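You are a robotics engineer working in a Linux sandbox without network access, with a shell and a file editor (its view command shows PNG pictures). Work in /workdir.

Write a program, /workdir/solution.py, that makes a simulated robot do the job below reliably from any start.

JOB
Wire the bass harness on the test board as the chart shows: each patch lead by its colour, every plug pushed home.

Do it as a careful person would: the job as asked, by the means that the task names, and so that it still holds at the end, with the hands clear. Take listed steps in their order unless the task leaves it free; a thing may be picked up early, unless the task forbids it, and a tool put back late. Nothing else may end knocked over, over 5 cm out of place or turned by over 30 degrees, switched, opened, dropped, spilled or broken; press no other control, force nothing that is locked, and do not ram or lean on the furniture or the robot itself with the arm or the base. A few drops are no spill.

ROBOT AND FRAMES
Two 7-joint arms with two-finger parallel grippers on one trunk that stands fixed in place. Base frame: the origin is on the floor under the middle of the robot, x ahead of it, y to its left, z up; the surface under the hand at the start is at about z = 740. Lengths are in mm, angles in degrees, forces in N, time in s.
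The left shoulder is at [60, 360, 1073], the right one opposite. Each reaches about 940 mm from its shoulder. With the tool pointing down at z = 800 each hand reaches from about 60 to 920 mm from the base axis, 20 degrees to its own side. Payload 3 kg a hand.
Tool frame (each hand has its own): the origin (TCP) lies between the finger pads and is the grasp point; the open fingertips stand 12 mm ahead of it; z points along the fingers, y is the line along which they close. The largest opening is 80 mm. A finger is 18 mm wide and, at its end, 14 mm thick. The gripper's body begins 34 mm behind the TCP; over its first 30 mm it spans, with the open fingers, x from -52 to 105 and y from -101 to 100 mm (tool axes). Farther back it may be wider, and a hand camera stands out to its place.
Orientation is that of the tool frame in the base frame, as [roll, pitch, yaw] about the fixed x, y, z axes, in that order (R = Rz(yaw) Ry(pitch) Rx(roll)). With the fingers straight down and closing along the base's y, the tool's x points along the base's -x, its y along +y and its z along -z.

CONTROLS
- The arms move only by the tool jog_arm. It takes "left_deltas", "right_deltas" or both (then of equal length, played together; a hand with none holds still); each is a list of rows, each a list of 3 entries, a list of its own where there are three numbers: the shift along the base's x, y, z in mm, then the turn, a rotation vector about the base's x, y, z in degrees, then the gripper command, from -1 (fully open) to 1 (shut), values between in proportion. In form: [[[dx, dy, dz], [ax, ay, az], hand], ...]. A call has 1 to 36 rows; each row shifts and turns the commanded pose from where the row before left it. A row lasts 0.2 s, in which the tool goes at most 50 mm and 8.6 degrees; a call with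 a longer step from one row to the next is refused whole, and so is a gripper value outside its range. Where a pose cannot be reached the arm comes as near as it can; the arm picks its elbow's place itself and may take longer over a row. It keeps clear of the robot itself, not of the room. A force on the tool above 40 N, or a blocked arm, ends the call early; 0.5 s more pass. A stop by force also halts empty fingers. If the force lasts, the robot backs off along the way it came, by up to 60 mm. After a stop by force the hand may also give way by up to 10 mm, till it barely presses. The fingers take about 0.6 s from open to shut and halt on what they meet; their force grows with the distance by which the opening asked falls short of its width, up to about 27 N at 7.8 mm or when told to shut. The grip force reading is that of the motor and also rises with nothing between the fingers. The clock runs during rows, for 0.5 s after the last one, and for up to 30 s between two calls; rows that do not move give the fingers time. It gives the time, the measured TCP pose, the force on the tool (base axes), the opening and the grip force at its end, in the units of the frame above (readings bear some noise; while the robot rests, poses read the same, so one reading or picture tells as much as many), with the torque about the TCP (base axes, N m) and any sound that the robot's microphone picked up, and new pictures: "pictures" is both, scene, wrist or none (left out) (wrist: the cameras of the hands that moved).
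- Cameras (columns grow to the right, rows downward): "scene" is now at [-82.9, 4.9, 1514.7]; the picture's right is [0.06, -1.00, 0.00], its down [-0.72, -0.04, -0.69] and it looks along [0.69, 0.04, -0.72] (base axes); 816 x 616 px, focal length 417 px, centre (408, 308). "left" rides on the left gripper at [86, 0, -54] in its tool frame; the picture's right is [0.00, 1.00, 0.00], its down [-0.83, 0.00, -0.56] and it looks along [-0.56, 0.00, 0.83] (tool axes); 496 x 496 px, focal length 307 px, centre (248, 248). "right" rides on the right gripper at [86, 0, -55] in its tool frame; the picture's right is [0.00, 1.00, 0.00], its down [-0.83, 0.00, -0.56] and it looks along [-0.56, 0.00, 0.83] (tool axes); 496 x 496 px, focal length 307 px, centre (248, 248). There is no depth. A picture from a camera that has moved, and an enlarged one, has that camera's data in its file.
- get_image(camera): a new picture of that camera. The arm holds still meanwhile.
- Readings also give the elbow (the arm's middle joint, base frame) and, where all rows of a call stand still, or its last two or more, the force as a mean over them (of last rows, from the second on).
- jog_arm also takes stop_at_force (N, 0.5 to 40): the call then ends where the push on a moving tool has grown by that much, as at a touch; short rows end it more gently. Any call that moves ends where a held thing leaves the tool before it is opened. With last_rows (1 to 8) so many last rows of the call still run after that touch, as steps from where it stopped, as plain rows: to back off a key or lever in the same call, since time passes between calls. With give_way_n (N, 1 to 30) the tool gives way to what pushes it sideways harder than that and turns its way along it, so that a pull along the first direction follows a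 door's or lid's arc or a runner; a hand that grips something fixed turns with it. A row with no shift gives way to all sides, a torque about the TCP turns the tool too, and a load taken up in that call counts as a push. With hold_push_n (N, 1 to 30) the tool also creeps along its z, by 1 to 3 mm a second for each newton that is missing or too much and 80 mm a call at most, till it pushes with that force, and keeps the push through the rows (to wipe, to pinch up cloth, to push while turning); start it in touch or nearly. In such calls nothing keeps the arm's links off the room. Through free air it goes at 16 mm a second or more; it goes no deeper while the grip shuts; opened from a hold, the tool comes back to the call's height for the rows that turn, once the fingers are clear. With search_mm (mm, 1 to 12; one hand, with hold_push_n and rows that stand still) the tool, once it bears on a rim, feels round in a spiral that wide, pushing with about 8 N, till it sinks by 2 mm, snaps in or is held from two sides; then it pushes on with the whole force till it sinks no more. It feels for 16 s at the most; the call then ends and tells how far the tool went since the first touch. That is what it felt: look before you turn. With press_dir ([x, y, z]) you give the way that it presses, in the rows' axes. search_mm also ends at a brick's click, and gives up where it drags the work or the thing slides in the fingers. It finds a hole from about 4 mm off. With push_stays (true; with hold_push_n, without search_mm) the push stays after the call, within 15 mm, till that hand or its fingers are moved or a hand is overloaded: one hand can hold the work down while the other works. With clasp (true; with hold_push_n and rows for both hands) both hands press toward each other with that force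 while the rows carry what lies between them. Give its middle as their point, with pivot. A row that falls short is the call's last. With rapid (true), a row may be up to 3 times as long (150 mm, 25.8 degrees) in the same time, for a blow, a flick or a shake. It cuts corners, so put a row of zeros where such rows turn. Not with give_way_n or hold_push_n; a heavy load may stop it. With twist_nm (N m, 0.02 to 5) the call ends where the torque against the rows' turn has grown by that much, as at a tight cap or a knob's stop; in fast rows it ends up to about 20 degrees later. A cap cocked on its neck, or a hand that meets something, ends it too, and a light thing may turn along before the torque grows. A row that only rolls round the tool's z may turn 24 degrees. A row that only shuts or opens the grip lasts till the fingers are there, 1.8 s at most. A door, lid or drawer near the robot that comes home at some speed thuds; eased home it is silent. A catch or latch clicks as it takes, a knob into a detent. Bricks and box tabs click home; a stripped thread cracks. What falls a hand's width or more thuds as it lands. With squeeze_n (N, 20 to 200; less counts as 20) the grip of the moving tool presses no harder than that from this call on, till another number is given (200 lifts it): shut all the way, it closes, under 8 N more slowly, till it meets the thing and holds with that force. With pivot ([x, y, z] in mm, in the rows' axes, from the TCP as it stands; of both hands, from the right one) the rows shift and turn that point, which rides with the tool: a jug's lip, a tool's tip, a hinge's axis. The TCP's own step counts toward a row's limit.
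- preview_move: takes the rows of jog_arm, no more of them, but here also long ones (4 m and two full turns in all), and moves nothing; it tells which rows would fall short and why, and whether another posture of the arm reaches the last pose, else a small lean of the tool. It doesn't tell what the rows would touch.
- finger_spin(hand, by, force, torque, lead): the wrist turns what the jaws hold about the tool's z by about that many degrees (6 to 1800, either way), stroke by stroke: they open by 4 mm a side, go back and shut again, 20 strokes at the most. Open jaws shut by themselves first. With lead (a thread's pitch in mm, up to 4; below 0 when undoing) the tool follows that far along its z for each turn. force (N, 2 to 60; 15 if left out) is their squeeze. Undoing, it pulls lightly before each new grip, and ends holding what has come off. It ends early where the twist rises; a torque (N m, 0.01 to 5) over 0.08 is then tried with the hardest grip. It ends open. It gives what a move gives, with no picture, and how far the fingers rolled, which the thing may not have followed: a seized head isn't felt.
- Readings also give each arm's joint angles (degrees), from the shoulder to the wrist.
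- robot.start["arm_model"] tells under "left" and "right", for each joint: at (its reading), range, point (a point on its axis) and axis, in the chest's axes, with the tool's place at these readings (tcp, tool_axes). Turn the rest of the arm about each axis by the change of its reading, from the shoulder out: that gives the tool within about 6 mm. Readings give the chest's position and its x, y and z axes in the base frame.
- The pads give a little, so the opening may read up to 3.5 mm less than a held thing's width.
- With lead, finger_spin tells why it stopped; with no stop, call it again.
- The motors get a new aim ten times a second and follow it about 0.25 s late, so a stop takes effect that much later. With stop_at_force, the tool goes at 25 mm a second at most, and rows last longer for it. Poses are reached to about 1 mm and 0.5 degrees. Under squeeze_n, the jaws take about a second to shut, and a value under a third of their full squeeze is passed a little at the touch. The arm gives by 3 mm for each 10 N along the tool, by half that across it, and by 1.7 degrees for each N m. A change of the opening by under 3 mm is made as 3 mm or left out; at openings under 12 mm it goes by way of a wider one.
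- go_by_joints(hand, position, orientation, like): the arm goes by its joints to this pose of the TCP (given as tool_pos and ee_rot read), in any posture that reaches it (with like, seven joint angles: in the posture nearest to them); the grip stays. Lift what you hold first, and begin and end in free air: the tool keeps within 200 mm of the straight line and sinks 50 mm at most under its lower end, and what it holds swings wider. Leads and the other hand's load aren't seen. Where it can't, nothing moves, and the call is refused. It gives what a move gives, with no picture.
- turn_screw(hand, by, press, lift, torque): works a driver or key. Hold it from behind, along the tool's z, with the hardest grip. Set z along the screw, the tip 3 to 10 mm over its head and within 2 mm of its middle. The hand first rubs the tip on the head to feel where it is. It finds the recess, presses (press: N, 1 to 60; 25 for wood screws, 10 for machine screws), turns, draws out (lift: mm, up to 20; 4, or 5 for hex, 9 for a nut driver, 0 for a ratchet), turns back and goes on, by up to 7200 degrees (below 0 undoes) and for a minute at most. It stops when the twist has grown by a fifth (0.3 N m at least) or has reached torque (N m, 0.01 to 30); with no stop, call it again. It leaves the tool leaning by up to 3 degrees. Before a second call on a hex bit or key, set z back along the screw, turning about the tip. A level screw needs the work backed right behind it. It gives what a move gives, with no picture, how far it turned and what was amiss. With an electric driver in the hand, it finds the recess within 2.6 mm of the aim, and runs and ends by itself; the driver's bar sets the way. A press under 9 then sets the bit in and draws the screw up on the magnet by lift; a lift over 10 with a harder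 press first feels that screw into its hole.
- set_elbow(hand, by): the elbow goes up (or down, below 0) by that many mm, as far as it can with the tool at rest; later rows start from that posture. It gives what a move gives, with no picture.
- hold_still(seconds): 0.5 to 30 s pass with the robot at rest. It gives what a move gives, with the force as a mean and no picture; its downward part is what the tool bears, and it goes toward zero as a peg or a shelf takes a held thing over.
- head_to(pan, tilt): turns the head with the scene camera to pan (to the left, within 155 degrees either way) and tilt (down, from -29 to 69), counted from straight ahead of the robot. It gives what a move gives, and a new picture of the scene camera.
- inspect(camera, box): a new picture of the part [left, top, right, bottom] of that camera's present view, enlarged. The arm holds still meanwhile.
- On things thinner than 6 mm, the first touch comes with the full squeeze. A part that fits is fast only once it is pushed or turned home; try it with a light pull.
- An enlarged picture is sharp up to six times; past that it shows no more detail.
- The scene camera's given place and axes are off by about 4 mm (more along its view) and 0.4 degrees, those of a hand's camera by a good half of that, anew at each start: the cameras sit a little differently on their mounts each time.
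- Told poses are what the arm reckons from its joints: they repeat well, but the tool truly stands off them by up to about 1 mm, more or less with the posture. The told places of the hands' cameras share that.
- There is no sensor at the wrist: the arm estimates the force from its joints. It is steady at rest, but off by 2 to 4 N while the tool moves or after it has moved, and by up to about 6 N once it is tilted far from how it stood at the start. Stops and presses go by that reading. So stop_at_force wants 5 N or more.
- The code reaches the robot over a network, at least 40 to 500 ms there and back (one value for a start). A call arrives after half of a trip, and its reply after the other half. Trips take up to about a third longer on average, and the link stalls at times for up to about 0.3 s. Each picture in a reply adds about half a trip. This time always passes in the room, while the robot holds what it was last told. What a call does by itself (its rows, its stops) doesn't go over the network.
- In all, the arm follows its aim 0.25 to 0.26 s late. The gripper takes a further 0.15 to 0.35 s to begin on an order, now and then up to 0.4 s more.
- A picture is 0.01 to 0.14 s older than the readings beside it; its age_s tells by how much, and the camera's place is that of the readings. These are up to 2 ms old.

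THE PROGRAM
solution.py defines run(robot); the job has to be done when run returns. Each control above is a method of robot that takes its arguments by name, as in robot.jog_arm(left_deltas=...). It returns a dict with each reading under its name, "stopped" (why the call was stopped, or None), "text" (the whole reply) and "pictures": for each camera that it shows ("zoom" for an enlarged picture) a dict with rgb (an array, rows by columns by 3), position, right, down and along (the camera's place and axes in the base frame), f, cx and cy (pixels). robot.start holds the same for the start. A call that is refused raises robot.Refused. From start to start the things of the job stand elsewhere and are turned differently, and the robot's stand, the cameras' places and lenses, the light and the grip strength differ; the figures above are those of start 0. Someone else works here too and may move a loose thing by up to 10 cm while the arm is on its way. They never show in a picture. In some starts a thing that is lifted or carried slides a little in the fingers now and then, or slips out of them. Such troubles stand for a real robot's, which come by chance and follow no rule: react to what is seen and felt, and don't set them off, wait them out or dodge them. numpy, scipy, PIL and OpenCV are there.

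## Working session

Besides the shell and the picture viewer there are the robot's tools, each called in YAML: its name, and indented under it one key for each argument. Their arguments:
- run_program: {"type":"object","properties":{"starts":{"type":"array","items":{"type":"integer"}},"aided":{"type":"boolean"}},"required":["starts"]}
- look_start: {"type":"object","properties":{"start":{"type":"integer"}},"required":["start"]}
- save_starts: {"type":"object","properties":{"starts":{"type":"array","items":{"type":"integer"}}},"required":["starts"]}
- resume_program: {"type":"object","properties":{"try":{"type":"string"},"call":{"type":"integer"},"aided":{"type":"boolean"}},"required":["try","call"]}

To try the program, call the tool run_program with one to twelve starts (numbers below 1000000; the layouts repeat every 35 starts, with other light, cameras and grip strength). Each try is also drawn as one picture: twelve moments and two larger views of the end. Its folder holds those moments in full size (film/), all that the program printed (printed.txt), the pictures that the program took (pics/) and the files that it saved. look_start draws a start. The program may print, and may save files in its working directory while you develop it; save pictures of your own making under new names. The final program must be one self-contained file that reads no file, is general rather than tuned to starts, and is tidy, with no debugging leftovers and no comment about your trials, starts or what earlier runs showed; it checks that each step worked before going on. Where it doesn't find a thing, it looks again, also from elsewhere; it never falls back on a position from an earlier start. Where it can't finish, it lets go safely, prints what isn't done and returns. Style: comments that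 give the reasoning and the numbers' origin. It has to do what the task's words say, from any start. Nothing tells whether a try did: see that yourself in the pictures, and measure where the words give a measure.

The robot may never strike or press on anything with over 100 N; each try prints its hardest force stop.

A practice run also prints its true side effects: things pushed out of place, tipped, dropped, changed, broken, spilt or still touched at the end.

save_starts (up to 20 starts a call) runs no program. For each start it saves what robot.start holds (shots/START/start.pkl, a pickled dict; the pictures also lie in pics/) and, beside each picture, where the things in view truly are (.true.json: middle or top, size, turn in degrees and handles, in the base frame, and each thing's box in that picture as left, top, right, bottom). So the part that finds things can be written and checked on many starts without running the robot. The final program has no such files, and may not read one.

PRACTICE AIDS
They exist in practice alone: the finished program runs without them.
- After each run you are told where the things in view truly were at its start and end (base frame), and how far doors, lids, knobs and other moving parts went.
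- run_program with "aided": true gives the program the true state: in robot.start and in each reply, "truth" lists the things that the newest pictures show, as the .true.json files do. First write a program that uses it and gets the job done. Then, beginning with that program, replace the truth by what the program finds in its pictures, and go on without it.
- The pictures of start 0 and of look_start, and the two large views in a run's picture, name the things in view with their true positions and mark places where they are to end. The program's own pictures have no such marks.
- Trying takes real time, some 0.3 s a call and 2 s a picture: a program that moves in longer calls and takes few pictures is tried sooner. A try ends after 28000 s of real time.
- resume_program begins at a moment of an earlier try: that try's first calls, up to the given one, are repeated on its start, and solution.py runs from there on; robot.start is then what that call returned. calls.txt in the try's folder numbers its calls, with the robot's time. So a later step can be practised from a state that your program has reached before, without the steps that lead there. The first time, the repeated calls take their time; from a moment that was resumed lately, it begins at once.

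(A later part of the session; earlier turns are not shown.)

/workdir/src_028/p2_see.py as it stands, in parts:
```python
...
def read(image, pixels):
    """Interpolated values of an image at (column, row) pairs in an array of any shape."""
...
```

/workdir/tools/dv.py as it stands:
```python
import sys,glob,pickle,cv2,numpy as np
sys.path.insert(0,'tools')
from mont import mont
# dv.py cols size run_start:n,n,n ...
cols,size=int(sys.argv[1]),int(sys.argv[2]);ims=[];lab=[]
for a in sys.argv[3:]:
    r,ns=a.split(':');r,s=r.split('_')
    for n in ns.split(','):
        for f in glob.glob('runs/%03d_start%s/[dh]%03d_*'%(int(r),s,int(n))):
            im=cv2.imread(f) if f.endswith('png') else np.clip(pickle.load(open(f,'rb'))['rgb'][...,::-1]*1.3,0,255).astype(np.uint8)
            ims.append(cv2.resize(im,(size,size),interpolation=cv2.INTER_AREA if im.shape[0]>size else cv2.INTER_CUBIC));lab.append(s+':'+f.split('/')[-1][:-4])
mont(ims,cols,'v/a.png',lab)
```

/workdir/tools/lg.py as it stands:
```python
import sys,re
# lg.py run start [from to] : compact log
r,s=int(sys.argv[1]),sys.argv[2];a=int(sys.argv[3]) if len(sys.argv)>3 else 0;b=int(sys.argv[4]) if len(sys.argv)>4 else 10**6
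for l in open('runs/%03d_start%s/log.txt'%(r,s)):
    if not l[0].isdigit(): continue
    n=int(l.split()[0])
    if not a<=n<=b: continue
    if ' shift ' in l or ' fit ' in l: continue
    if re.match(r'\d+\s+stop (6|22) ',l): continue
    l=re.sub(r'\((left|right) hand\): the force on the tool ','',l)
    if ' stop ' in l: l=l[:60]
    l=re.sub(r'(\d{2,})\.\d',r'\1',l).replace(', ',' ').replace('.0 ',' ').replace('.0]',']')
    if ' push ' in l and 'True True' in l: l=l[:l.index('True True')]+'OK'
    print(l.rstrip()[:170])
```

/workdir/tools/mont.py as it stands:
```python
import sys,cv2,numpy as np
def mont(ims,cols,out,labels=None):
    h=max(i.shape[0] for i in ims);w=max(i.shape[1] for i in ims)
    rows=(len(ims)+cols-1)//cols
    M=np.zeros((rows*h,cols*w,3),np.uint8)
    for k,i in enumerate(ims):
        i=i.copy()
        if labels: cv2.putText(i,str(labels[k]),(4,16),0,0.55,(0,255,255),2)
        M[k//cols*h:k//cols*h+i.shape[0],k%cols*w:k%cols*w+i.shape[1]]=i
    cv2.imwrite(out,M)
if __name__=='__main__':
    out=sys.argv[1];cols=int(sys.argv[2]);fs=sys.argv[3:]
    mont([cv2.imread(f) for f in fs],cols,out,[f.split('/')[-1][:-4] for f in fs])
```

```bash
cd /workdir && python3 tools/lg.py 28 209 | cut -c1-200 | head -150
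```

```text
1    ring [0.9 -6.5 0.5] 0.800000011920929
2    ring [4.4 -6.7 0.7] 0.800000011920929
3 t27 prepared 692 -15 0.1 [2.6 -6.6 0] [-0.5 -0.1 -0]
4 t59 lead blue 2 202 166 True {'red': (np.float64(0.0) np.float64(4567387455127036)) ' True
5 t59 pinch whole left [564 210 752 -55 0 0] 22 164 False
7 t74 pinched 2 [-0.1 -0 0 0.1 0.1 -0.2]
8    pads 11
9    resync [739 279 1014 0 -1 0] [-0.3 -1.9 2 0.1 0.2 0.3] [-0.7 1.6 0.8] [-1.3 27 10 88 -5.3 65 10]
10 t120 lead red 2 207 158 True {'white': (np.float64(0.0) np.float64(0.0)) 'blue': (np.fl True
11 t120 pinch whole left [739 304 752 -117 0 0] 22 154 False
13 t135 pinched 2 [0.5 -0.1 0 -0 -0.2 0.1]
14    pads 7
15 t168 plugs red [-97 85 34 11] [-119 168 52 11]
16 t168 grip 2 left 0 15 23 0 25 108 False
17    ring [0.1 0.3 0.5] 0.800000011920929
18 t174 hover 131
20 t182 shut 10
22 t186 held [2.7 -0.4 -8.2] 2.3 10
24 t197 push 2 OK
25 t205 plugs red [-105 174 100 11]
26 t205 no grip 0 0 False 0 False
27 t223 shut 10
28 t226 unplugged 2 10 True
29 t226 hang 134 54 left
30    resync [647 38 1165 0.1 15 0] [1.3 -1 -4.2 -0 0.3 -0.2] [0.2 -1 -0.8] [10 12 21 93 -14 62 37]
32 t257 held [2.3 -0.1 -7.7] 1 10
34 t266 push 2 OK
35 t274 plugs red [-139 196 158 11]
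36 t274 no grip 0 0 False 0 False
37 t292 shut 10
38 t295 unplugged 2 10 True
39 t295 hang 134 54 left
40    resync [647 38 1165 0.1 15 0] [0.7 -0.7 -4 0.1 0.1 -0.2] [-1.9 0.6 0.5] [0.3 14 34 93 -17 62 39]
42 t327 held [3.5 -0.3 -8.1] 4.5 10
44 t336 push 2 OK
45 t344 plugs red [-135 193 150 11]
46 t344 no grip 0 0 False 0 False
47 t362 shut 10
48 t365 unplugged 2 10 True
49 t365 hang 134 54 left
50    resync [647 38 1165 0.1 15 0] [0.7 -1.9 -4.2 0.2 0.5 -0.3] [0 -0.6 -0.1] [-10 16 46 93 -22 63 42]
52 t397 held [3 -0.2 -7.9] 1.7 10
54 t406 push 2 OK
55 t414 plugs red [-135 191 146 11]
56 t414 no grip 0 0 False 1.5 False
57 t433 shut 10
58 t436 unplugged 2 10 True
59 t436 hang 134 54 left
60    resync [647 38 1165 0.1 15 0] [1.6 -1 -5.3 -0.3 -0.1 -0.4] [1 0.4 0.6] [-16 19 55 92 -26 65 43]
62 t468 held [1.8 -0.1 -6.5] 2 10
64 t479 push 2 OK
65 t487 plugs red [-136 192 148 11]
66 t487 no grip 0 0 False 1.5 False
67 t505 shut 10
68 t508 unplugged 2 10 True
69 t508 hang 134 54 left
70    resync [647 38 1165 0.1 15 0] [1 -0.9 -5.3 0.1 0.2 0.1] [-0.2 1.2 -0] [-91 -27 108 93 22 64 15]
72 t540 held [1.8 -0.4 -6.3] 0.4 10
74 t551 push 2 OK
75 t559 plugs red [-140 187 160 11]
76 t559 no grip 0 0 False 0 False
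77    untwist [-126 -44 140 93 34 74 1.1] [-9.1 -31 -14 150 -8.7 60 -17]
78 t580 shut 10
79 t584 unplugged 2 10 True
80 t584 hang 134 54 left
81    resync [647 38 1165 0.1 15 0] [0.5 -0.4 -4.6 -0.3 0 0.2] [0.4 0.2 0.8] [25 12 6 93 -10 61 34]
83 t615 held [2.5 -0.3 -7.3] 0.6 10
85 t624 push 2 OK
86 t632 plugs red [-134 191 150 11]
87 t632 no grip 0 0 False 0 False
88 t650 shut 10
89 t653 unplugged 2 10 True
90 t653 hang 134 54 left
91    resync [647 38 1165 0.1 15 0] [1 -0.8 -5.2 0.1 0.3 -0.2] [-0.2 -0.1 1.4] [16 12 15 93 -12 61 36]
93 t685 held [2.5 -0.1 -7.2] 1 10
95 t696 push 2 OK
96 t704 plugs red [-140 191 150 11]
97 t704 no grip 0 0 False 4 False
98 t722 shut 10
99 t725 unplugged 2 10 True
100 t725 hang 134 54 left
101    resync [647 38 1165 0.1 15 0] [1 -1 -4.5 -0.2 0 -0.1] [0.2 -0.5 0.6] [6.3 13 27 93 -15 62 37]
103 t757 held [2.8 -0.3 -8.2] 0.8 10
105 t766 push 2 OK
106 t774 plugs red [-136 188 146 11]
107 t774 no grip 0 0 False 0 False
108 t792 shut 10
109 t795 unplugged 2 10 True
110 t795 hang 134 54 left
111    resync [647 38 1165 0.1 15 0] [1.4 -0.4 -4.2 0 0.5 -0.1] [0.3 0.2 -0.4] [-2.4 14 37 93 -19 62 40]
113 t826 held [2.5 -0.1 -7.9] 0.4 10
115 t838 push 2 OK
116 t846 plugs red [-141 186 160 11]
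117 t846 no grip 0 0 False 0.4 False
118 t864 shut 10
119 t867 unplugged 2 10 True
120 t867 hang 134 54 left
121    resync [647 38 1165 0.1 15 0] [0.9 -0.4 -4.3 0.1 0.4 0] [-0.8 0.9 -1] [-10 16 47 93 -23 63 42]
123 t898 held [3.9 -0.1 -8.1] 5.9 10
125 t907 push 2 OK
126 t914 plugs red [-131 189 146 11]
127 t914 no grip 0 0 False 0 False
128 t932 shut 10
129 t935 unplugged 2 10 True
130 t935 hang 134 54 left
131    resync [647 38 1165 0.1 15 0] [1.2 -1.6 -4.7 -0.1 0.7 -0] [0.3 1.6 -1.3] [-18 20 57 92 -28 65 45]
133 t967 held [1.4 -0.3 -6.8] 0.1 10
135 t975 push 2 OK
136 t995 lead white 2 190 166 True {'blue': (np.float64(0.0) np.float64(0.0)) 'green': (np.fl True
137 t995 pinch whole right [470 -419 752 -51 0 0] 22 164 False
139 t1010 pinched 2.3 [-0.1 0 0.4 -0.2 0 0.1]
140    pads 6
141 t1046 plugs white [-104 -8.9 -6 11] [-101 -90 -18 10]
142 t1046 grip 3 left 0 15 23 0 25 167 False
143    ring [0.1 0.3 0.3] 0.800000011920929
144 t1052 hover 161
146 t1059 shut 10
147 t1062 hang 98 18 left
148    resync [585 -24 1165 -6 15 -0.3] [-0.2 -0.1 -3.7 0 0 0] [0.4 -0.2 -1.7] [-12 13 55 98 -22 62 43]
150 t1091 held [3 0 -8.3] 7 10
152 t1104 push 3 OK
153 t1112 plugs white [-119 109 88 11]
154 t1112 grip 1 right 0 15 23 0 18 128 False
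155    ring [0.7 0.1 0.5] 0.8999999761581421
156 t1126 hover 168
158 t1133 shut 10
160 t1140 held [4.2 -0.7 -8.2] -1.2 10
162 t1150 push 1 OK
163 t1158 plugs blue [-102 -115 0 11] [-106 -184 2 11]
164 t1158 grip 4 right 0 15 23 0 25 236 False
165    ring [0.5 -0 0.6] 0.800000011920929
166 t1164 hover 97
168 t1171 shut 10
170 t1176 held [2.2 -0.3 -8] 1.3 10
172 t1189 push 4 OK
173 t1197 plugs blue [-104 -185 -44 11]
174 t1197 grip 6 right 0 15 23 0 25 111 False
175    ring [0.4 0.1 0.5] 0.800000011920929
176 t1203 hover 94
178 t1211 shut 10
180 t1216 held [2.1 -0.3 -8.7] 1 10
182 t1228 push 6 OK
183 t1248 lead green 2 196 168 True {} False
184 t1248 grip None right 0 15 23 0 25 24 False
185 t1252 hover 107
187 t1260 shut 10
188 t1262 hang -180 -250 right
189    resync [837 -379 1165 -19 15 -0.2] [3.4 -0.5 -3.4 -0 -0.3 -0.1] [-0.1 2 0.4] [-3.4 37 5.6 54 -9.3 73 21]
190 t1302 plugs green [-140 -191 10 11] [-96 -254 12 11]
191 t1302 grip 5 right 0 15 23 0 25 294 False
```

```bash
cd /workdir && python3 tools/lg.py 28 209 | cut -c1-160 | grep -E "plugs|grip|hang|unpl|TROUB|check|shift" | sed -n 58,140p; ls runs/028_start209 | head -80
```

```text
190 t1302 plugs green [-140 -191 10 11] [-96 -254 12 11]
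191 t1302 grip 5 right 0 15 23 0 25 294 False
200 t1339 plugs green [-94 -247 -36 11]
201 t1339 grip 7 right 0 15 23 0 25 157 False
209 t1379 check [0 1 2 3]
214 t1388 check [4 5 6 7]
219 t1396 plugs red [-141 186 158 11]
220 t1396 no grip 0 0 False 0.5 False
222 t1417 unplugged 2 10 True
223 t1417 hang 169 54 left
229 t1469 plugs red [-124 223 146 11]
230 t1469 no grip 0 0 False 0 False
233 t1493 unplugged 2 10 True
234 t1493 hang 169 54 left
240 t1543 plugs red [-124 222 144 11]
241 t1543 no grip 0 0 False 0 False
243 t1564 unplugged 2 10 True
244 t1564 hang 169 54 left
250 t1614 plugs red [-123 220 144 11]
251 t1614 no grip 0 0 False 0 False
253 t1635 unplugged 2 10 True
254 t1635 hang 169 54 left
260 t1684 plugs red [-122 226 146 11]
261 t1684 no grip 0 0 False 0 False
263 t1705 unplugged 2 10 True
264 t1705 hang 169 54 left
270 t1756 plugs red [-125 225 148 11]
271 t1756 no grip 0 0 False 0 False
273 t1777 unplugged 2 10 True
274 t1777 hang 169 54 left
280 t1830 plugs red [-124 228 150 11]
281 t1830 no grip 0 0 False 0 False
283 t1851 unplugged 2 10 True
284 t1851 hang 169 54 left
290 t1901 plugs red [-128 224 152 11]
291 t1901 no grip 0 0 False 0 False
294 t1925 unplugged 2 10 True
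295 t1925 hang 169 54 left
301 t1977 plugs red [-129 226 148 11]
302 t1977 no grip 0 0 False 0 False
304 t1998 unplugged 2 10 True
305 t1998 hang 169 54 left
311 t2046 plugs red [-126 222 146 11]
312 t2046 no grip 0 0 False 0 False
314 t2067 unplugged 2 10 True
315 t2067 hang 169 54 left
321 t2115 plugs red [-122 222 144 11]
322 t2115 no grip 0 0 False 0 False
325 t2139 unplugged 2 10 False
326 t2139 hang 169 54 left
332 t2190 plugs red [-127 223 146 11]
333 t2190 no grip 0 0 False 0 False
335 t2210 unplugged 2 10 True
336 t2210 hang 169 54 left
342 t2262 check [0 1 2 3]
347 t2270 check [4 5 6 7]
352 t2278 plugs red [-124 224 144 11]
353 t2278 no grip 0 0 False 0 False
355 t2299 unplugged 2 10 True
356 t2299 hang 169 54 left
362 t2348 plugs red [-127 225 146 11]
363 t2348 no grip 0 0 False 0 False
366 t2373 unplugged 2 10 True
367 t2373 hang 169 54 left
373 t2425 plugs red [-127 204 -72 11]
374 t2425 grip 0 left 0 15 23 2 25 271 False
382 t2463 check [0 1 2 3]
387 t2471 check [4 5 6 7]
calls.txt
d004_lead.png
d005_pinch.png
d010_lead.png
d011_pinch.png
d015_plugs.png
d018_hover.png
d025_plugs.png
d035_plugs.png
d045_plugs.png
d055_plugs.png
d065_plugs.png
d075_plugs.png
d086_plugs.png
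d096_plugs.png
d106_plugs.png
d116_plugs.png
d126_plugs.png
d136_lead.png
d137_pinch.png
d141_plugs.png
d144_hover.png
d153_plugs.png
d156_hover.png
d163_plugs.png
d166_hover.png
d173_plugs.png
d176_hover.png
d183_lead.png
d185_hover.png
d190_plugs.png
d193_hover.png
d200_plugs.png
d202_hover.png
d219_plugs.png
d229_plugs.png
d240_plugs.png
d250_plugs.png
d260_plugs.png
d270_plugs.png
d280_plugs.png
d290_plugs.png
d301_plugs.png
d311_plugs.png
d321_plugs.png
d332_plugs.png
d352_plugs.png
d362_plugs.png
d373_plugs.png
d375_hover.png
film
film.png
h022_held.pkl
h032_held.pkl
h042_held.pkl
h052_held.pkl
h062_held.pkl
h072_held.pkl
h083_held.pkl
h093_held.pkl
h103_held.pkl
h113_held.pkl
h123_held.pkl
h133_held.pkl
h150_held.pkl
h160_held.pkl
h170_held.pkl
h180_held.pkl
h197_held.pkl
h206_held.pkl
h209_check.pkl
h214_check.pkl
h226_held.pkl
h237_held.pkl
h247_held.pkl
h257_held.pkl
h267_held.pkl
h277_held.pkl
h287_held.pkl
h298_held.pkl
```

```bash
cd /workdir && python3 tools/dv.py 4 380 28_209:4,10,15,25,35,45,55,65
```

```text
(no output)
```

View /workdir/v/a.png

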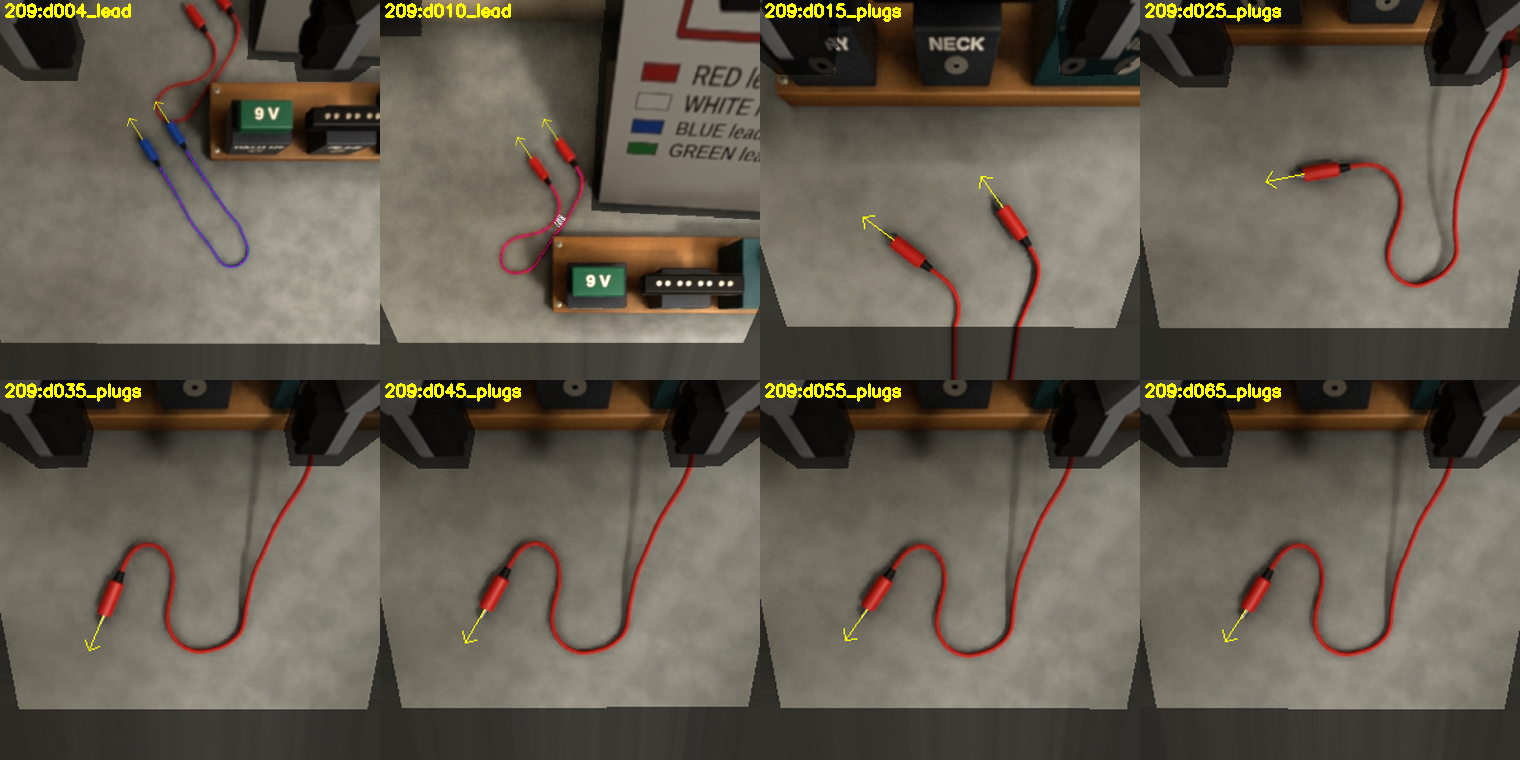

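```bash
cd /workdir && for d in runs/02[4-8]_start*; do [ -f $d/log.txt ] || continue; [ $d = runs/028_start209 ] && continue; python3 - $d <<'EOF'
import sys,re
L=open(sys.argv[1]+'/log.txt').read().splitlines()
for i,l in enumerate(L):
    if ' unplugged ' in l:
        j=max(k for k in range(i) if ' plugs ' in L[k] or ' check ' in L[k])
        print(sys.argv[1][5:], '|', ' | '.join(re.sub(r'\.\d+','',x)[:70] for x in L[j:i] if 'plugs' in x or 'grip' in x or 'TROUB' in x or 'check' in x))
EOF
done
```

```text
024_start117 | 83 t519 plugs green [-103, -160, -40, 10] | 84 t519 no grip 7 36 False 9 False
024_start117 | 93 t587 plugs green [-110, -173, -40, 11] | 94 t587 no grip 7 35 False 9 False
024_start124 | 72 t511 plugs blue [-56, -83, 68, 11] | 73 t511 no grip 4 0 False 0 False
024_start134 | 69 t411 plugs white [-12, 82, -94, 9] | 70 t411 no grip 3 52 False 0 False
024_start134 | 147 t830 check [4, 5, 6, 7]
024_start134 | 167 t887 check [4, 5, 6, 7]
026_start148 | 85 t473 plugs blue [-75, -25, 78, 11] | 86 t473 no grip 4 0 False 0 False
026_start159 | 112 t656 plugs green [-81, -141, 18, 11] | 113 t656 no grip 5 33 False 9 False
026_start159 | 123 t733 plugs green [-71, -150, -46, 11] | 124 t733 no grip 7 18 False 9 False
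027_start156 | 47 t294 plugs white [-97, -62, -92, 10] | 48 t294 no grip 3 0 False 0 False
027_start156 | 61 t386 plugs white [-98, 2, -90, 10] | 62 t386 no grip 3 0 False 1 False
027_start157 | 76 t479 plugs blue [-95, -182, -48, 11] | 77 t479 no grip 6 83 False 9 False
028_start156 | 49 t300 plugs white [-97, -63, -94, 10] | 50 t300 no grip 3 0 False 0 False
028_start179 | 93 t521 plugs green [-103, -144, 28, 11] | 94 t521 no grip 5 43 False 9 False
028_start182 | 56 t303 plugs white [-109, -51, -118, 10] | 57 t303 no grip 3 0 False 1 False
028_start187 | 67 t389 plugs blue [-69, -60, 72, 11] | 68 t389 no grip 4 0 False 0 False
028_start191 | 49 t274 plugs white [-98, -61, -94, 10] | 50 t274 no grip 3 0 False 0 False
028_start191 | 59 t348 plugs white [-96, -19, -88, 10] | 60 t348 no grip 3 0 False 0 False
028_start194 | 148 t918 plugs blue [-138, -63, -70, 11] | 149 t918 no grip 4 25 False 9 False
```

```bash
cd /workdir && python3 tools/lg.py 28 194 | cut -c1-170 | sed -n 48,110p
```

```text
62    resync [788 207 1091 46 0 0] [0.8 -0.9 -2.6 0 -0.1 -0.1] [0.9 -0.4 -0.6] [12 39 -0.3 57 0.3 82 58]
63    pads 113
64    pads 31
65 t400 plugs blue [-45 342 -128 11] [-25 340 -130 11]
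66 t400 no grip 4 112 False 9.6 False
67 t400 no grip 4 120 True 9.6 False
68 t400 no grip 6 112 False 9.6 False
69 t400 no grip 6 120 True 9.6 False
70 t416 lead blue 2 238 79 False {'green': (np.float64(0.0) np.float64(0.0))} False
71 t416 pinch whole left [901 200 889 -30 32 0] 22 79 False
72 t422 TROUBLE the blue cord isn't where it was
73 t442 lead blue 2 638 217 False {'green': (np.float64(0.0) np.float64(0.0))} False
74 t442 pinch whole left [813 299 752 48 0 0] 22 145 False
75 t448 TROUBLE the blue cord isn't where it was
76 t470 lead blue 2 44 12 False {'green': (np.float64(0.0) np.float64(0.0))} None
77 t470 TROUBLE the blue lead's cord can't be reached
78 t490 lead blue 2 14 5.8 False {'green': (np.float64(0.0) np.float64(0.0))} None
79 t490 no grip None 0 False 0 False
80 t490 no grip None 51 False 2.4 True
81 t490 TROUBLE the blue lead's cord can't be reached
82 t512 lead blue 2 486 276 False {'green': (np.float64(0.0) np.float64(0.0))} False
83 t512 pinch whole left [819 227 855 36 0 0] 22 60 False
84 t525 pinched 0 [-0.4 -0.2 -3.8 0.3 -0.2 0]
85    resync [771 238 1154 36 0 0] [-2 -2.6 2.3 0.3 0.2 0.3] [-1.5 0.1 -0.6] [-4.4 36 25 55 -14 90 52]
86    pads 7
87 t558 TROUBLE the fingers missed the blue cord
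88 t578 lead blue 2 0 0 False {'green': (np.float64(0.0) np.float64(0.0))} None
89 t578 no grip None 0 False 9.6 False
90 t578 no grip None 71 False 0 True
91 t578 TROUBLE the blue lead's cord can't be reached
92 t600 lead green 2 185 169 True {'blue': (np.float64(0.0) np.float64(0.0))} True
93 t600 pinch whole right [756 -506 752 -68 0 0] 22 168 False
95 t613 pinched 2.4 [0.9 0.2 1.2 -0.2 0.2 0]
96    pads 3
97 t643 plugs green [-99 -191 -4 11] [-100 -258 -6 11]
98 t643 grip 5 right 0 15 23 0 25 230 False
99    ring [0.4 -0.6 0.9] 0.800000011920929
100 t649 hover 116
102 t656 shut 10
104 t662 held [2.7 -0.2 -8.7] 1.6 10
106 t672 push 5 OK
107 t680 plugs green [-98 -254 -58 11]
108 t680 grip 7 right 0 15 23 0 7 108 False
109 t685 hover 105
111 t693 shut 10
113 t699 held [2.2 -0.1 -8.5] 0.3 10
115 t708 push 7 OK
116 t722 check [0 1 2 3]
121 t731 check [4 5 6 7]
126    resync [749 131 1030 0 9 0] [-1.5 -1.2 -2 -0.3 0 -0.2] [0.1 -0.1 -1.1] [15 28 4.8 86 -6.1 56 21]
127 t751 lead blue 2 46 10 False {} None
128 t751 TROUBLE the blue lead's cord can't be reached
129 t772 lead blue 2 341 269 False {} False
130 t772 pinch whole left [761 143 851 0 0 0] 22 170 False
131 t778 TROUBLE the blue cord isn't where it was
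132 t799 lead blue 2 263 169 True {} False
133 t799 pinch whole left [759 147 863 -81 0 0] 22 109 False
134 t813 pinched 2.4 [0.2 -0.4 -3.7 -0.3 0.2 0.1]
135    pads 9
136 t846 plugs blue [-33 174 -2 11]
137 t846 grip 6 right 0 23 23 0 7.3 35 False
138    ring [0.5 -0.7 0.9] 0.800000011920929
139 t859 hover 105
```

```bash
cd /workdir && python3 tools/lg.py 28 194 | cut -c1-170 | sed -n 42,49p; python3 tools/dv.py 4 380 28_194:58,59,65,70,73,76,78,82,88,127,129,132
```

```text
56 t345 no grip None 0 False 0 False
57 t345 no grip None 0 False 0 False
58 t345 no grip None 0 False 0 True
59 t345 no grip None 0 False 0 True
60 t345 pinch whole left [796 205 789 46 0 0] 22 123 False
61 t361 pinched 2.6 [0 0.5 -3.4 0 -0.2 -0.1]
62    resync [788 207 1091 46 0 0] [0.8 -0.9 -2.6 0 -0.1 -0.1] [0.9 -0.4 -0.6] [12 39 -0.3 57 0.3 82 58]
63    pads 113
```

View /workdir/v/a.png

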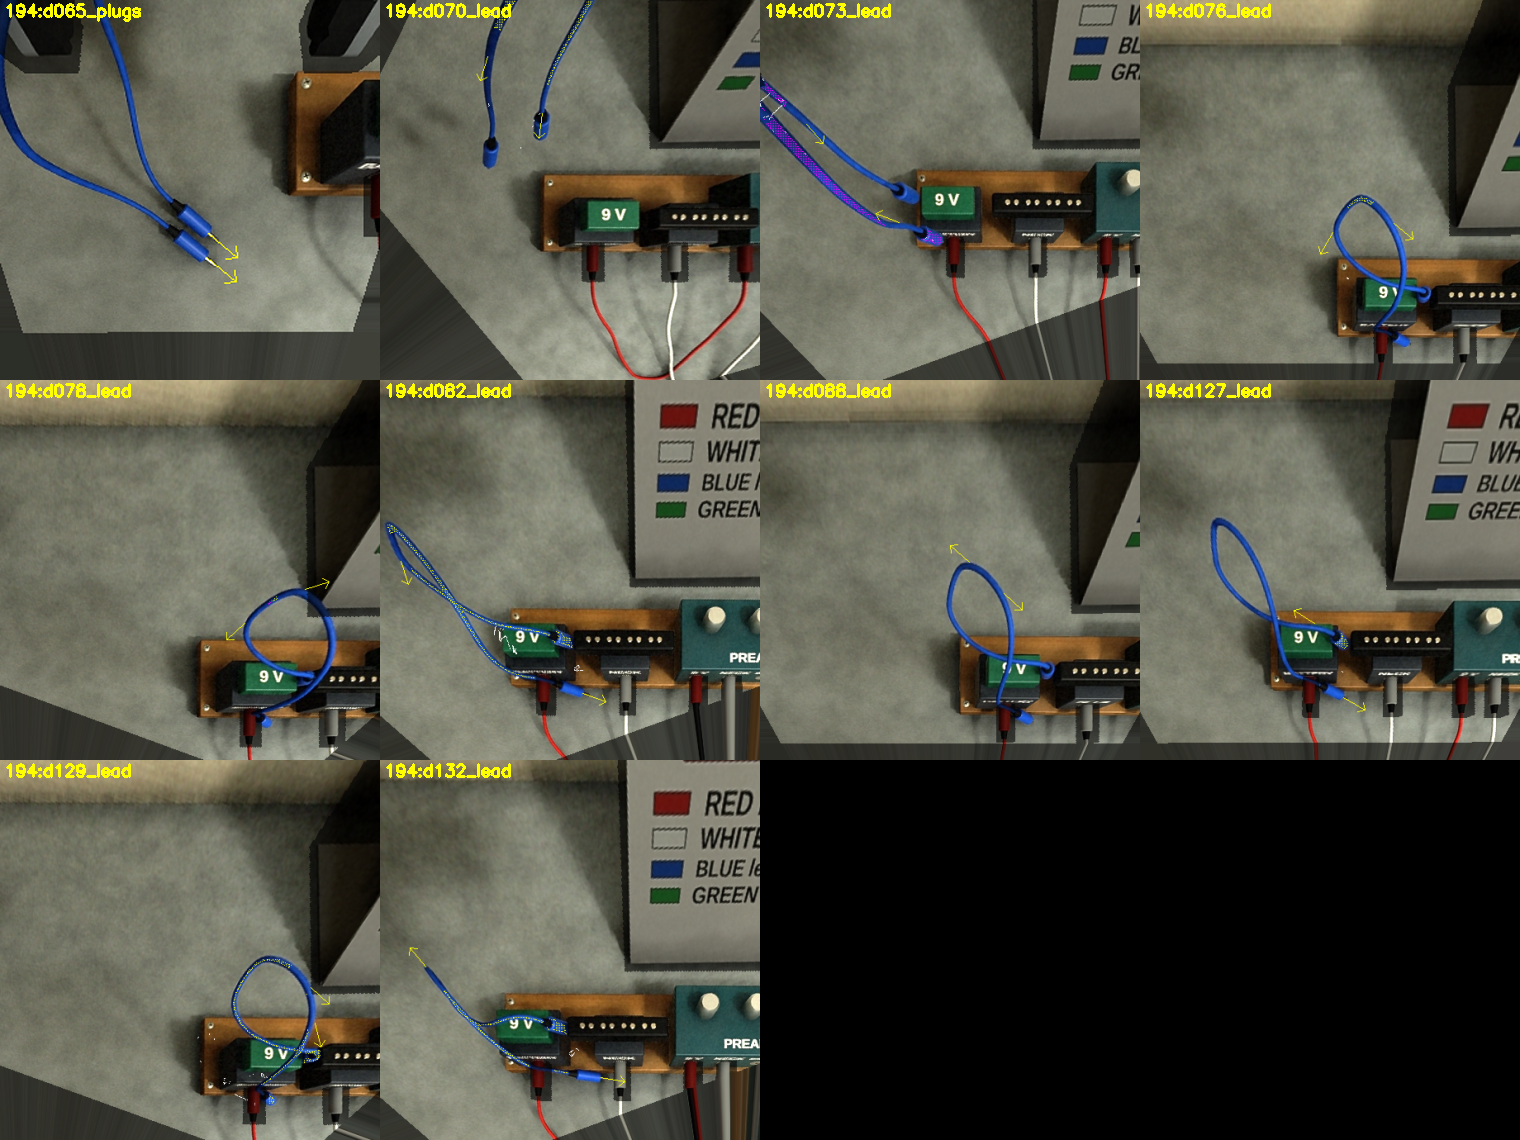

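```bash
cd /workdir && grep -n "" runs/028_start194/calls.txt | awk -F'[ :]+' '{print}' | sed -n 1,3p | cut -c1-200; cat tools/pt.py; grep -E "t ?=? ?3[5-9][0-9]" runs/028_start194/calls.txt | cut -c1-170 | head -50; python3 tools/pt.py 28_194 350 425 4 380
```

```text
1:1 3.2 s jog_arm
2:2 5.9 s jog_arm
3:3 6.1 s get_image
# pt.py RUN_START t0 t1 cols size : pictures taken between robot times
import sys,glob,cv2
sys.path.insert(0,'tools');from mont import mont
r,s=sys.argv[1].split('_');run='runs/%03d_start%s'%(int(r),s)
ts=[float(l.split()[1]) for l in open(run+'/calls.txt') if l.split()[3] in('get_image','inspect','head_to')]
fs=sorted((int(f.split('/')[-1].split('_')[0]),f) for f in glob.glob(run+'/pics/*.png') if not f.split('/')[-1].startswith('000'))
sel=[(t,f) for t,(n,f) in zip(ts,fs) if float(sys.argv[2])<=t<=float(sys.argv[3])]
z=int(sys.argv[5]);ims=[cv2.imread(f) for t,f in sel];ims=[cv2.resize(i,(z,z*i.shape[0]//i.shape[1])) for i in ims]
mont(ims,int(sys.argv[4]),'v/a.png',['%.0f %s'%(t,f.split('/')[-1][:-4]) for t,f in sel])
```

View /workdir/v/a.png

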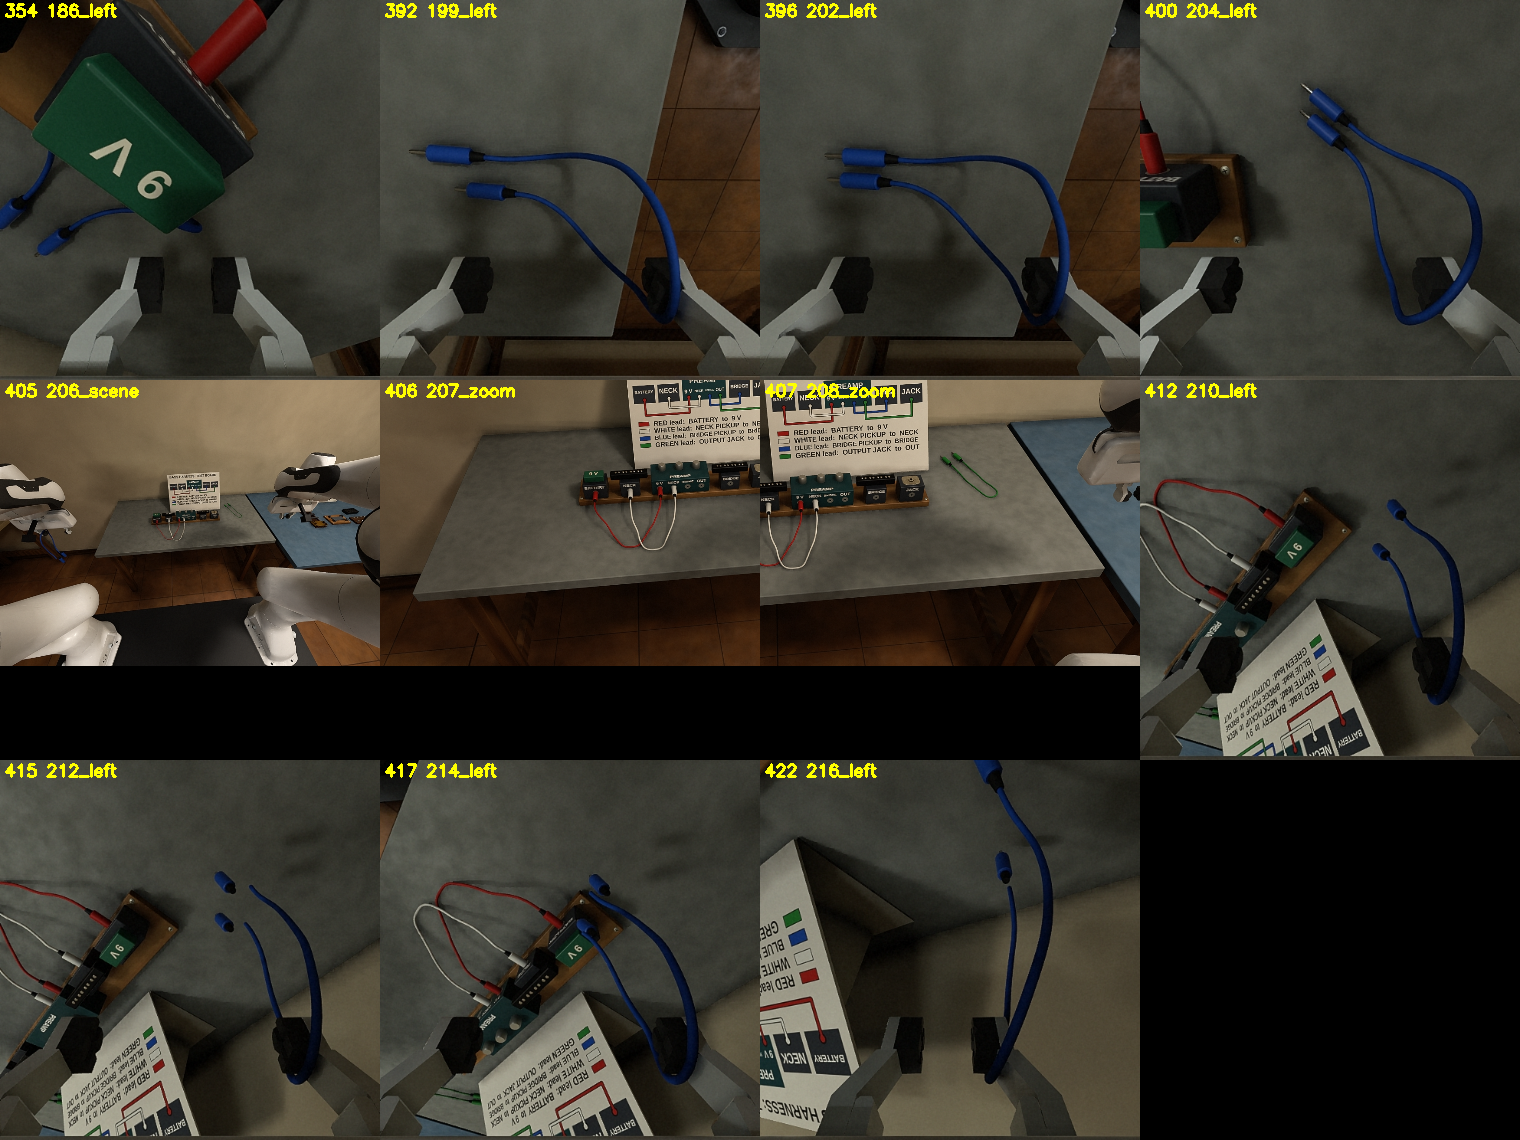

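```bash
cd /workdir && cat src/p4_close.py | sed -n 95,142p; sed -n 1,100p src/p1_model.py
```

```text
    def level(steps):
        points = plug.at(shifts[:, None] + steps - BARREL_HALF) + [0, 0, BOOT_R - 0.5]
        return view.sample(points, image).mean(1)

    boot = level(-np.arange(0.5, 4, 0.5))
    best = (level(np.arange(0.5, 4, 0.5)) - boot).argmax()
    DEBUG(None, "shift", colour, shifts[best], int((level(np.arange(1.0, 18)) - boot)[best] * 100))
    return shifts[best] if (level(np.arange(1.0, 18)) - boot)[best] > 0.4 else None


def find_held_plug(view, pose, colour):
    """The middle of the barrel between the fingers and how far its pin points upward; or None.
    The barrel hides the pin, but three arcs fix the plug: the rear rim against the pads (its
    size gives the distance), the foot of the black boot, and the front rim."""
    image = plug_map(view, colour)
    # Each arc: place along the plug, radius, angles from the top, +1 if the plug's colour is inside.
    arcs = ((1 - BARREL_HALF, RIM_R, np.r_[-105:-64:5, 65:106:5], 1),
            (-BARREL_HALF, BOOT_R, np.r_[-85:86:10], -1),
            (BARREL_HALF - 1, RIM_R, np.r_[-45:46:5], 1))
    along, radius, turn, inside = np.hstack([np.broadcast_arrays(*arc) for arc in arcs])[..., None]
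    forward, left, up = heading(pose[3]), heading(pose[3] + 90), np.array([0, 0, 1.0])
    start = on_tool(pose, [0, 0, 9]) - (BARREL_HALF - 1) * forward
    sight = (start - view.place) / np.linalg.norm(start - view.place)
    ways = np.array([np.cross(sight, left), sight, left])
    # Glare may leave the barrel's top only a third of its colour. With the map capped near that
    # level, the edge of the fully coloured rear face can't pass for the front rim.
    capped = image if colour == "white" else 2 * np.minimum(image, 0.45)

    def plug(tries):
        """The rear face's middle and the plug's axis, from its tilt and steps along `ways`."""
        tilt = np.radians(tries[..., :1])
        rear = start + tries[..., 1:] @ ways[:tries.shape[-1] - 1]
        return rear, np.cos(tilt) * forward + np.sin(tilt) * up

    def score(tries, gap):
        rear, axis = plug(tries[:, None])
        middle = rear + (along + BARREL_HALF) * axis
        out = np.sin(np.radians(turn)) * left + np.cos(np.radians(turn)) * np.cross(axis, left)
        pair = middle + (radius - inside * gap) * out, middle + (radius + inside * gap) * out
        return contrast(*(np.where(along[:, 0] > 0, view.sample(points, capped), view.sample(points, image))
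                          for points in pair)).mean(1)

    rough, _ = climb(lambda tries, scale: score(tries, 0.7), np.zeros(3), [1.8, 0.7, 0.8], reach=9, rounds=1)
    best, rating = climb(lambda tries, scale: score(tries, max(0.4 * scale, 0.15)),
                         np.r_[rough, 0], [1.0, 0.3, 1.5, 0.3])
    rear, axis = plug(best)
    DEBUG(None, "fit", best, rating)
    return (rear + BARREL_HALF * axis, float(best[0])) if rating > 0.4 else None
"""Wire the bass harness on the test board as its chart shows.

The head camera finds the board, the chart and the leads. The hand cameras measure the board
closely, and the wiring is read off the chart. Then, lead by lead in the chart's order:
  1. The lead is lifted till it hangs free, after any lead that lies on it, and is laid down before
     its sockets while the hand draws back, so that its plugs point at the board. A plain loop is
     taken by the middle of its cord, a twisted or cramped one by a plug.
  2. Each plug is taken by its barrel, measured in the fingers, set before its socket (measured by
     the same hand camera) and pushed in till it snaps.
  3. If the second plug has swung to where it can't be taken, the first is drawn out again and the
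     lead is laid anew.
A step that doesn't work is undone, and the lead is looked at afresh. At the end every socket is
looked at once more, and whatever isn't home is done again.

Lengths are in mm, angles in degrees, places in the base frame. On the board, u runs forward
from the plane of the sockets and v to the left from the middle of their row.
"""
import itertools
from dataclasses import dataclass, field

import cv2
import numpy as np
from scipy import spatial
from scipy.sparse import csgraph, csr_matrix
from scipy.spatial.transform import Rotation

HANDS = ("left", "right")
COLOURS = ("red", "white", "blue", "green")     # in the order of the chart's list

# ---- Sizes of the things, as measured in camera pictures ---------------------------------------
TABLE = 740.0                                   # height of the table top (task description)
TABLE_FRONT = -245.0                            # u of its front edge
SOCKET_V = (218.0, 130.0, 54.0, 18.0, -18.0, -54.0, -130.0, -218.0)     # left to right
SOCKET_UP = 40.0                                # their axes over the table
RING_R = 7.5                                    # the metal ring round each socket
BASE = (-5, 88, -266, 266, 16)                  # u from, to, v from, to, height
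BLOCKS = ((0, 50, 186, 250, 77),                # battery
          (0, 48, 104, 156, 66), (9, 35, 80, 180, 84),          # neck pickup: box, bar
          (0, 72, -78, 78, 62), (33, 57, -58, 58, 80),          # preamp: box, knobs
          (0, 48, -156, -104, 66), (9, 35, -180, -80, 84),      # bridge pickup: box, bar
          (0, 50, -250, -186, 70))              # output jack
CHART_WIDE, CHART_HIGH, CHART_LEAN = 420.0, 305.0, 30.0         # the printed face
CHART_DEEP = 173.0                              # its wedge-shaped stand
TERMINAL_X = (-167.0, -99.5, -44.5, -15.0, 15.0, 44.5, 99.5, 167.0)     # dots of the diagram
TERMINAL_Y = 194.0                              # and their height along the face
BARREL_R, BARREL_HALF = 5.5, 14.0               # the coloured part of a plug
RIM_R = 6.0                                     # its outline at the ends
BOOT, BOOT_R = 9.0, 3.8                         # the black sleeve behind it
PIN = {"red": 9.5, "white": 14.0, "blue": 14.0, "green": 14.0}  # length of the bare pin before it
CORD_R, CORD_LONG = 2.0, 340.0                  # the cord, from boot to boot

# ---- The hand, in its tool frame (task description; the split into parts from pictures) --------
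CAMERA = (86.0, 0.0, -54.0)
FINGER_END, FINGER_HALF, FINGER_THICK = 12.0, 9.0, 14.0
PAD_X, PAD_THICK, PAD_TIP, PAD_REAR = 9.0, 9.15, 9.15, -5.35    # a finger's dark pad, as drawn
HAND_PARTS = ((-24, 32, -101, 101, -100, -34),  # body: x from, to, y from, to, z from, to
              (-53, -24, -17, 17, -86, -48),    # box opposite the camera
              (32, 110, -14, 14, -90, -50),     # camera on its bracket
              (-55, 55, -55, 55, -260, -100))   # wrist


class Failed(Exception):
    """A step didn't work; the text says which."""


def heading(angle):
    """The level unit vector at this angle from the base's x."""
    a = np.radians(angle)
    return np.stack([np.cos(a), np.sin(a), np.zeros_like(a)], -1)


def wrap(angle):
    """The same angle between -180 and 180."""
    return (angle + 180.0) % 360.0 - 180.0


def corners(x0, x1, y0, y1, z0, z1):
    """The eight corners of a box."""
    return np.array(list(itertools.product((x0, x1), (y0, y1), (z0, z1))), float)


def lattice(x0, x1, y0, y1, z0, z1, step):
    """Points that fill a box, no more than `step` apart."""
    axes = [np.linspace(a, b, int((b - a) // step) + 2) for a, b in ((x0, x1), (y0, y1), (z0, z1))]
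    return np.stack(np.meshgrid(*axes), -1).reshape(-1, 3)


def distance(some, others):
    """The least distance between two sets of points."""
    return spatial.distance.cdist(some, others).min(initial=np.inf)


def tool_axes(yaw, pitch=0.0, roll=0.0):
    """The tool's axes as columns. At zero the fingers point down and close along y, with the
    camera on the robot's side; pitch swings the fingers forward, roll to the left."""
    turn = Rotation.from_euler("ZXY", [yaw, roll, -pitch], degrees=True)
    return turn.as_matrix() @ np.diag([-1.0, 1.0, -1.0])


def pose_of(place, yaw=0.0, pitch=0.0, roll=0.0):
```

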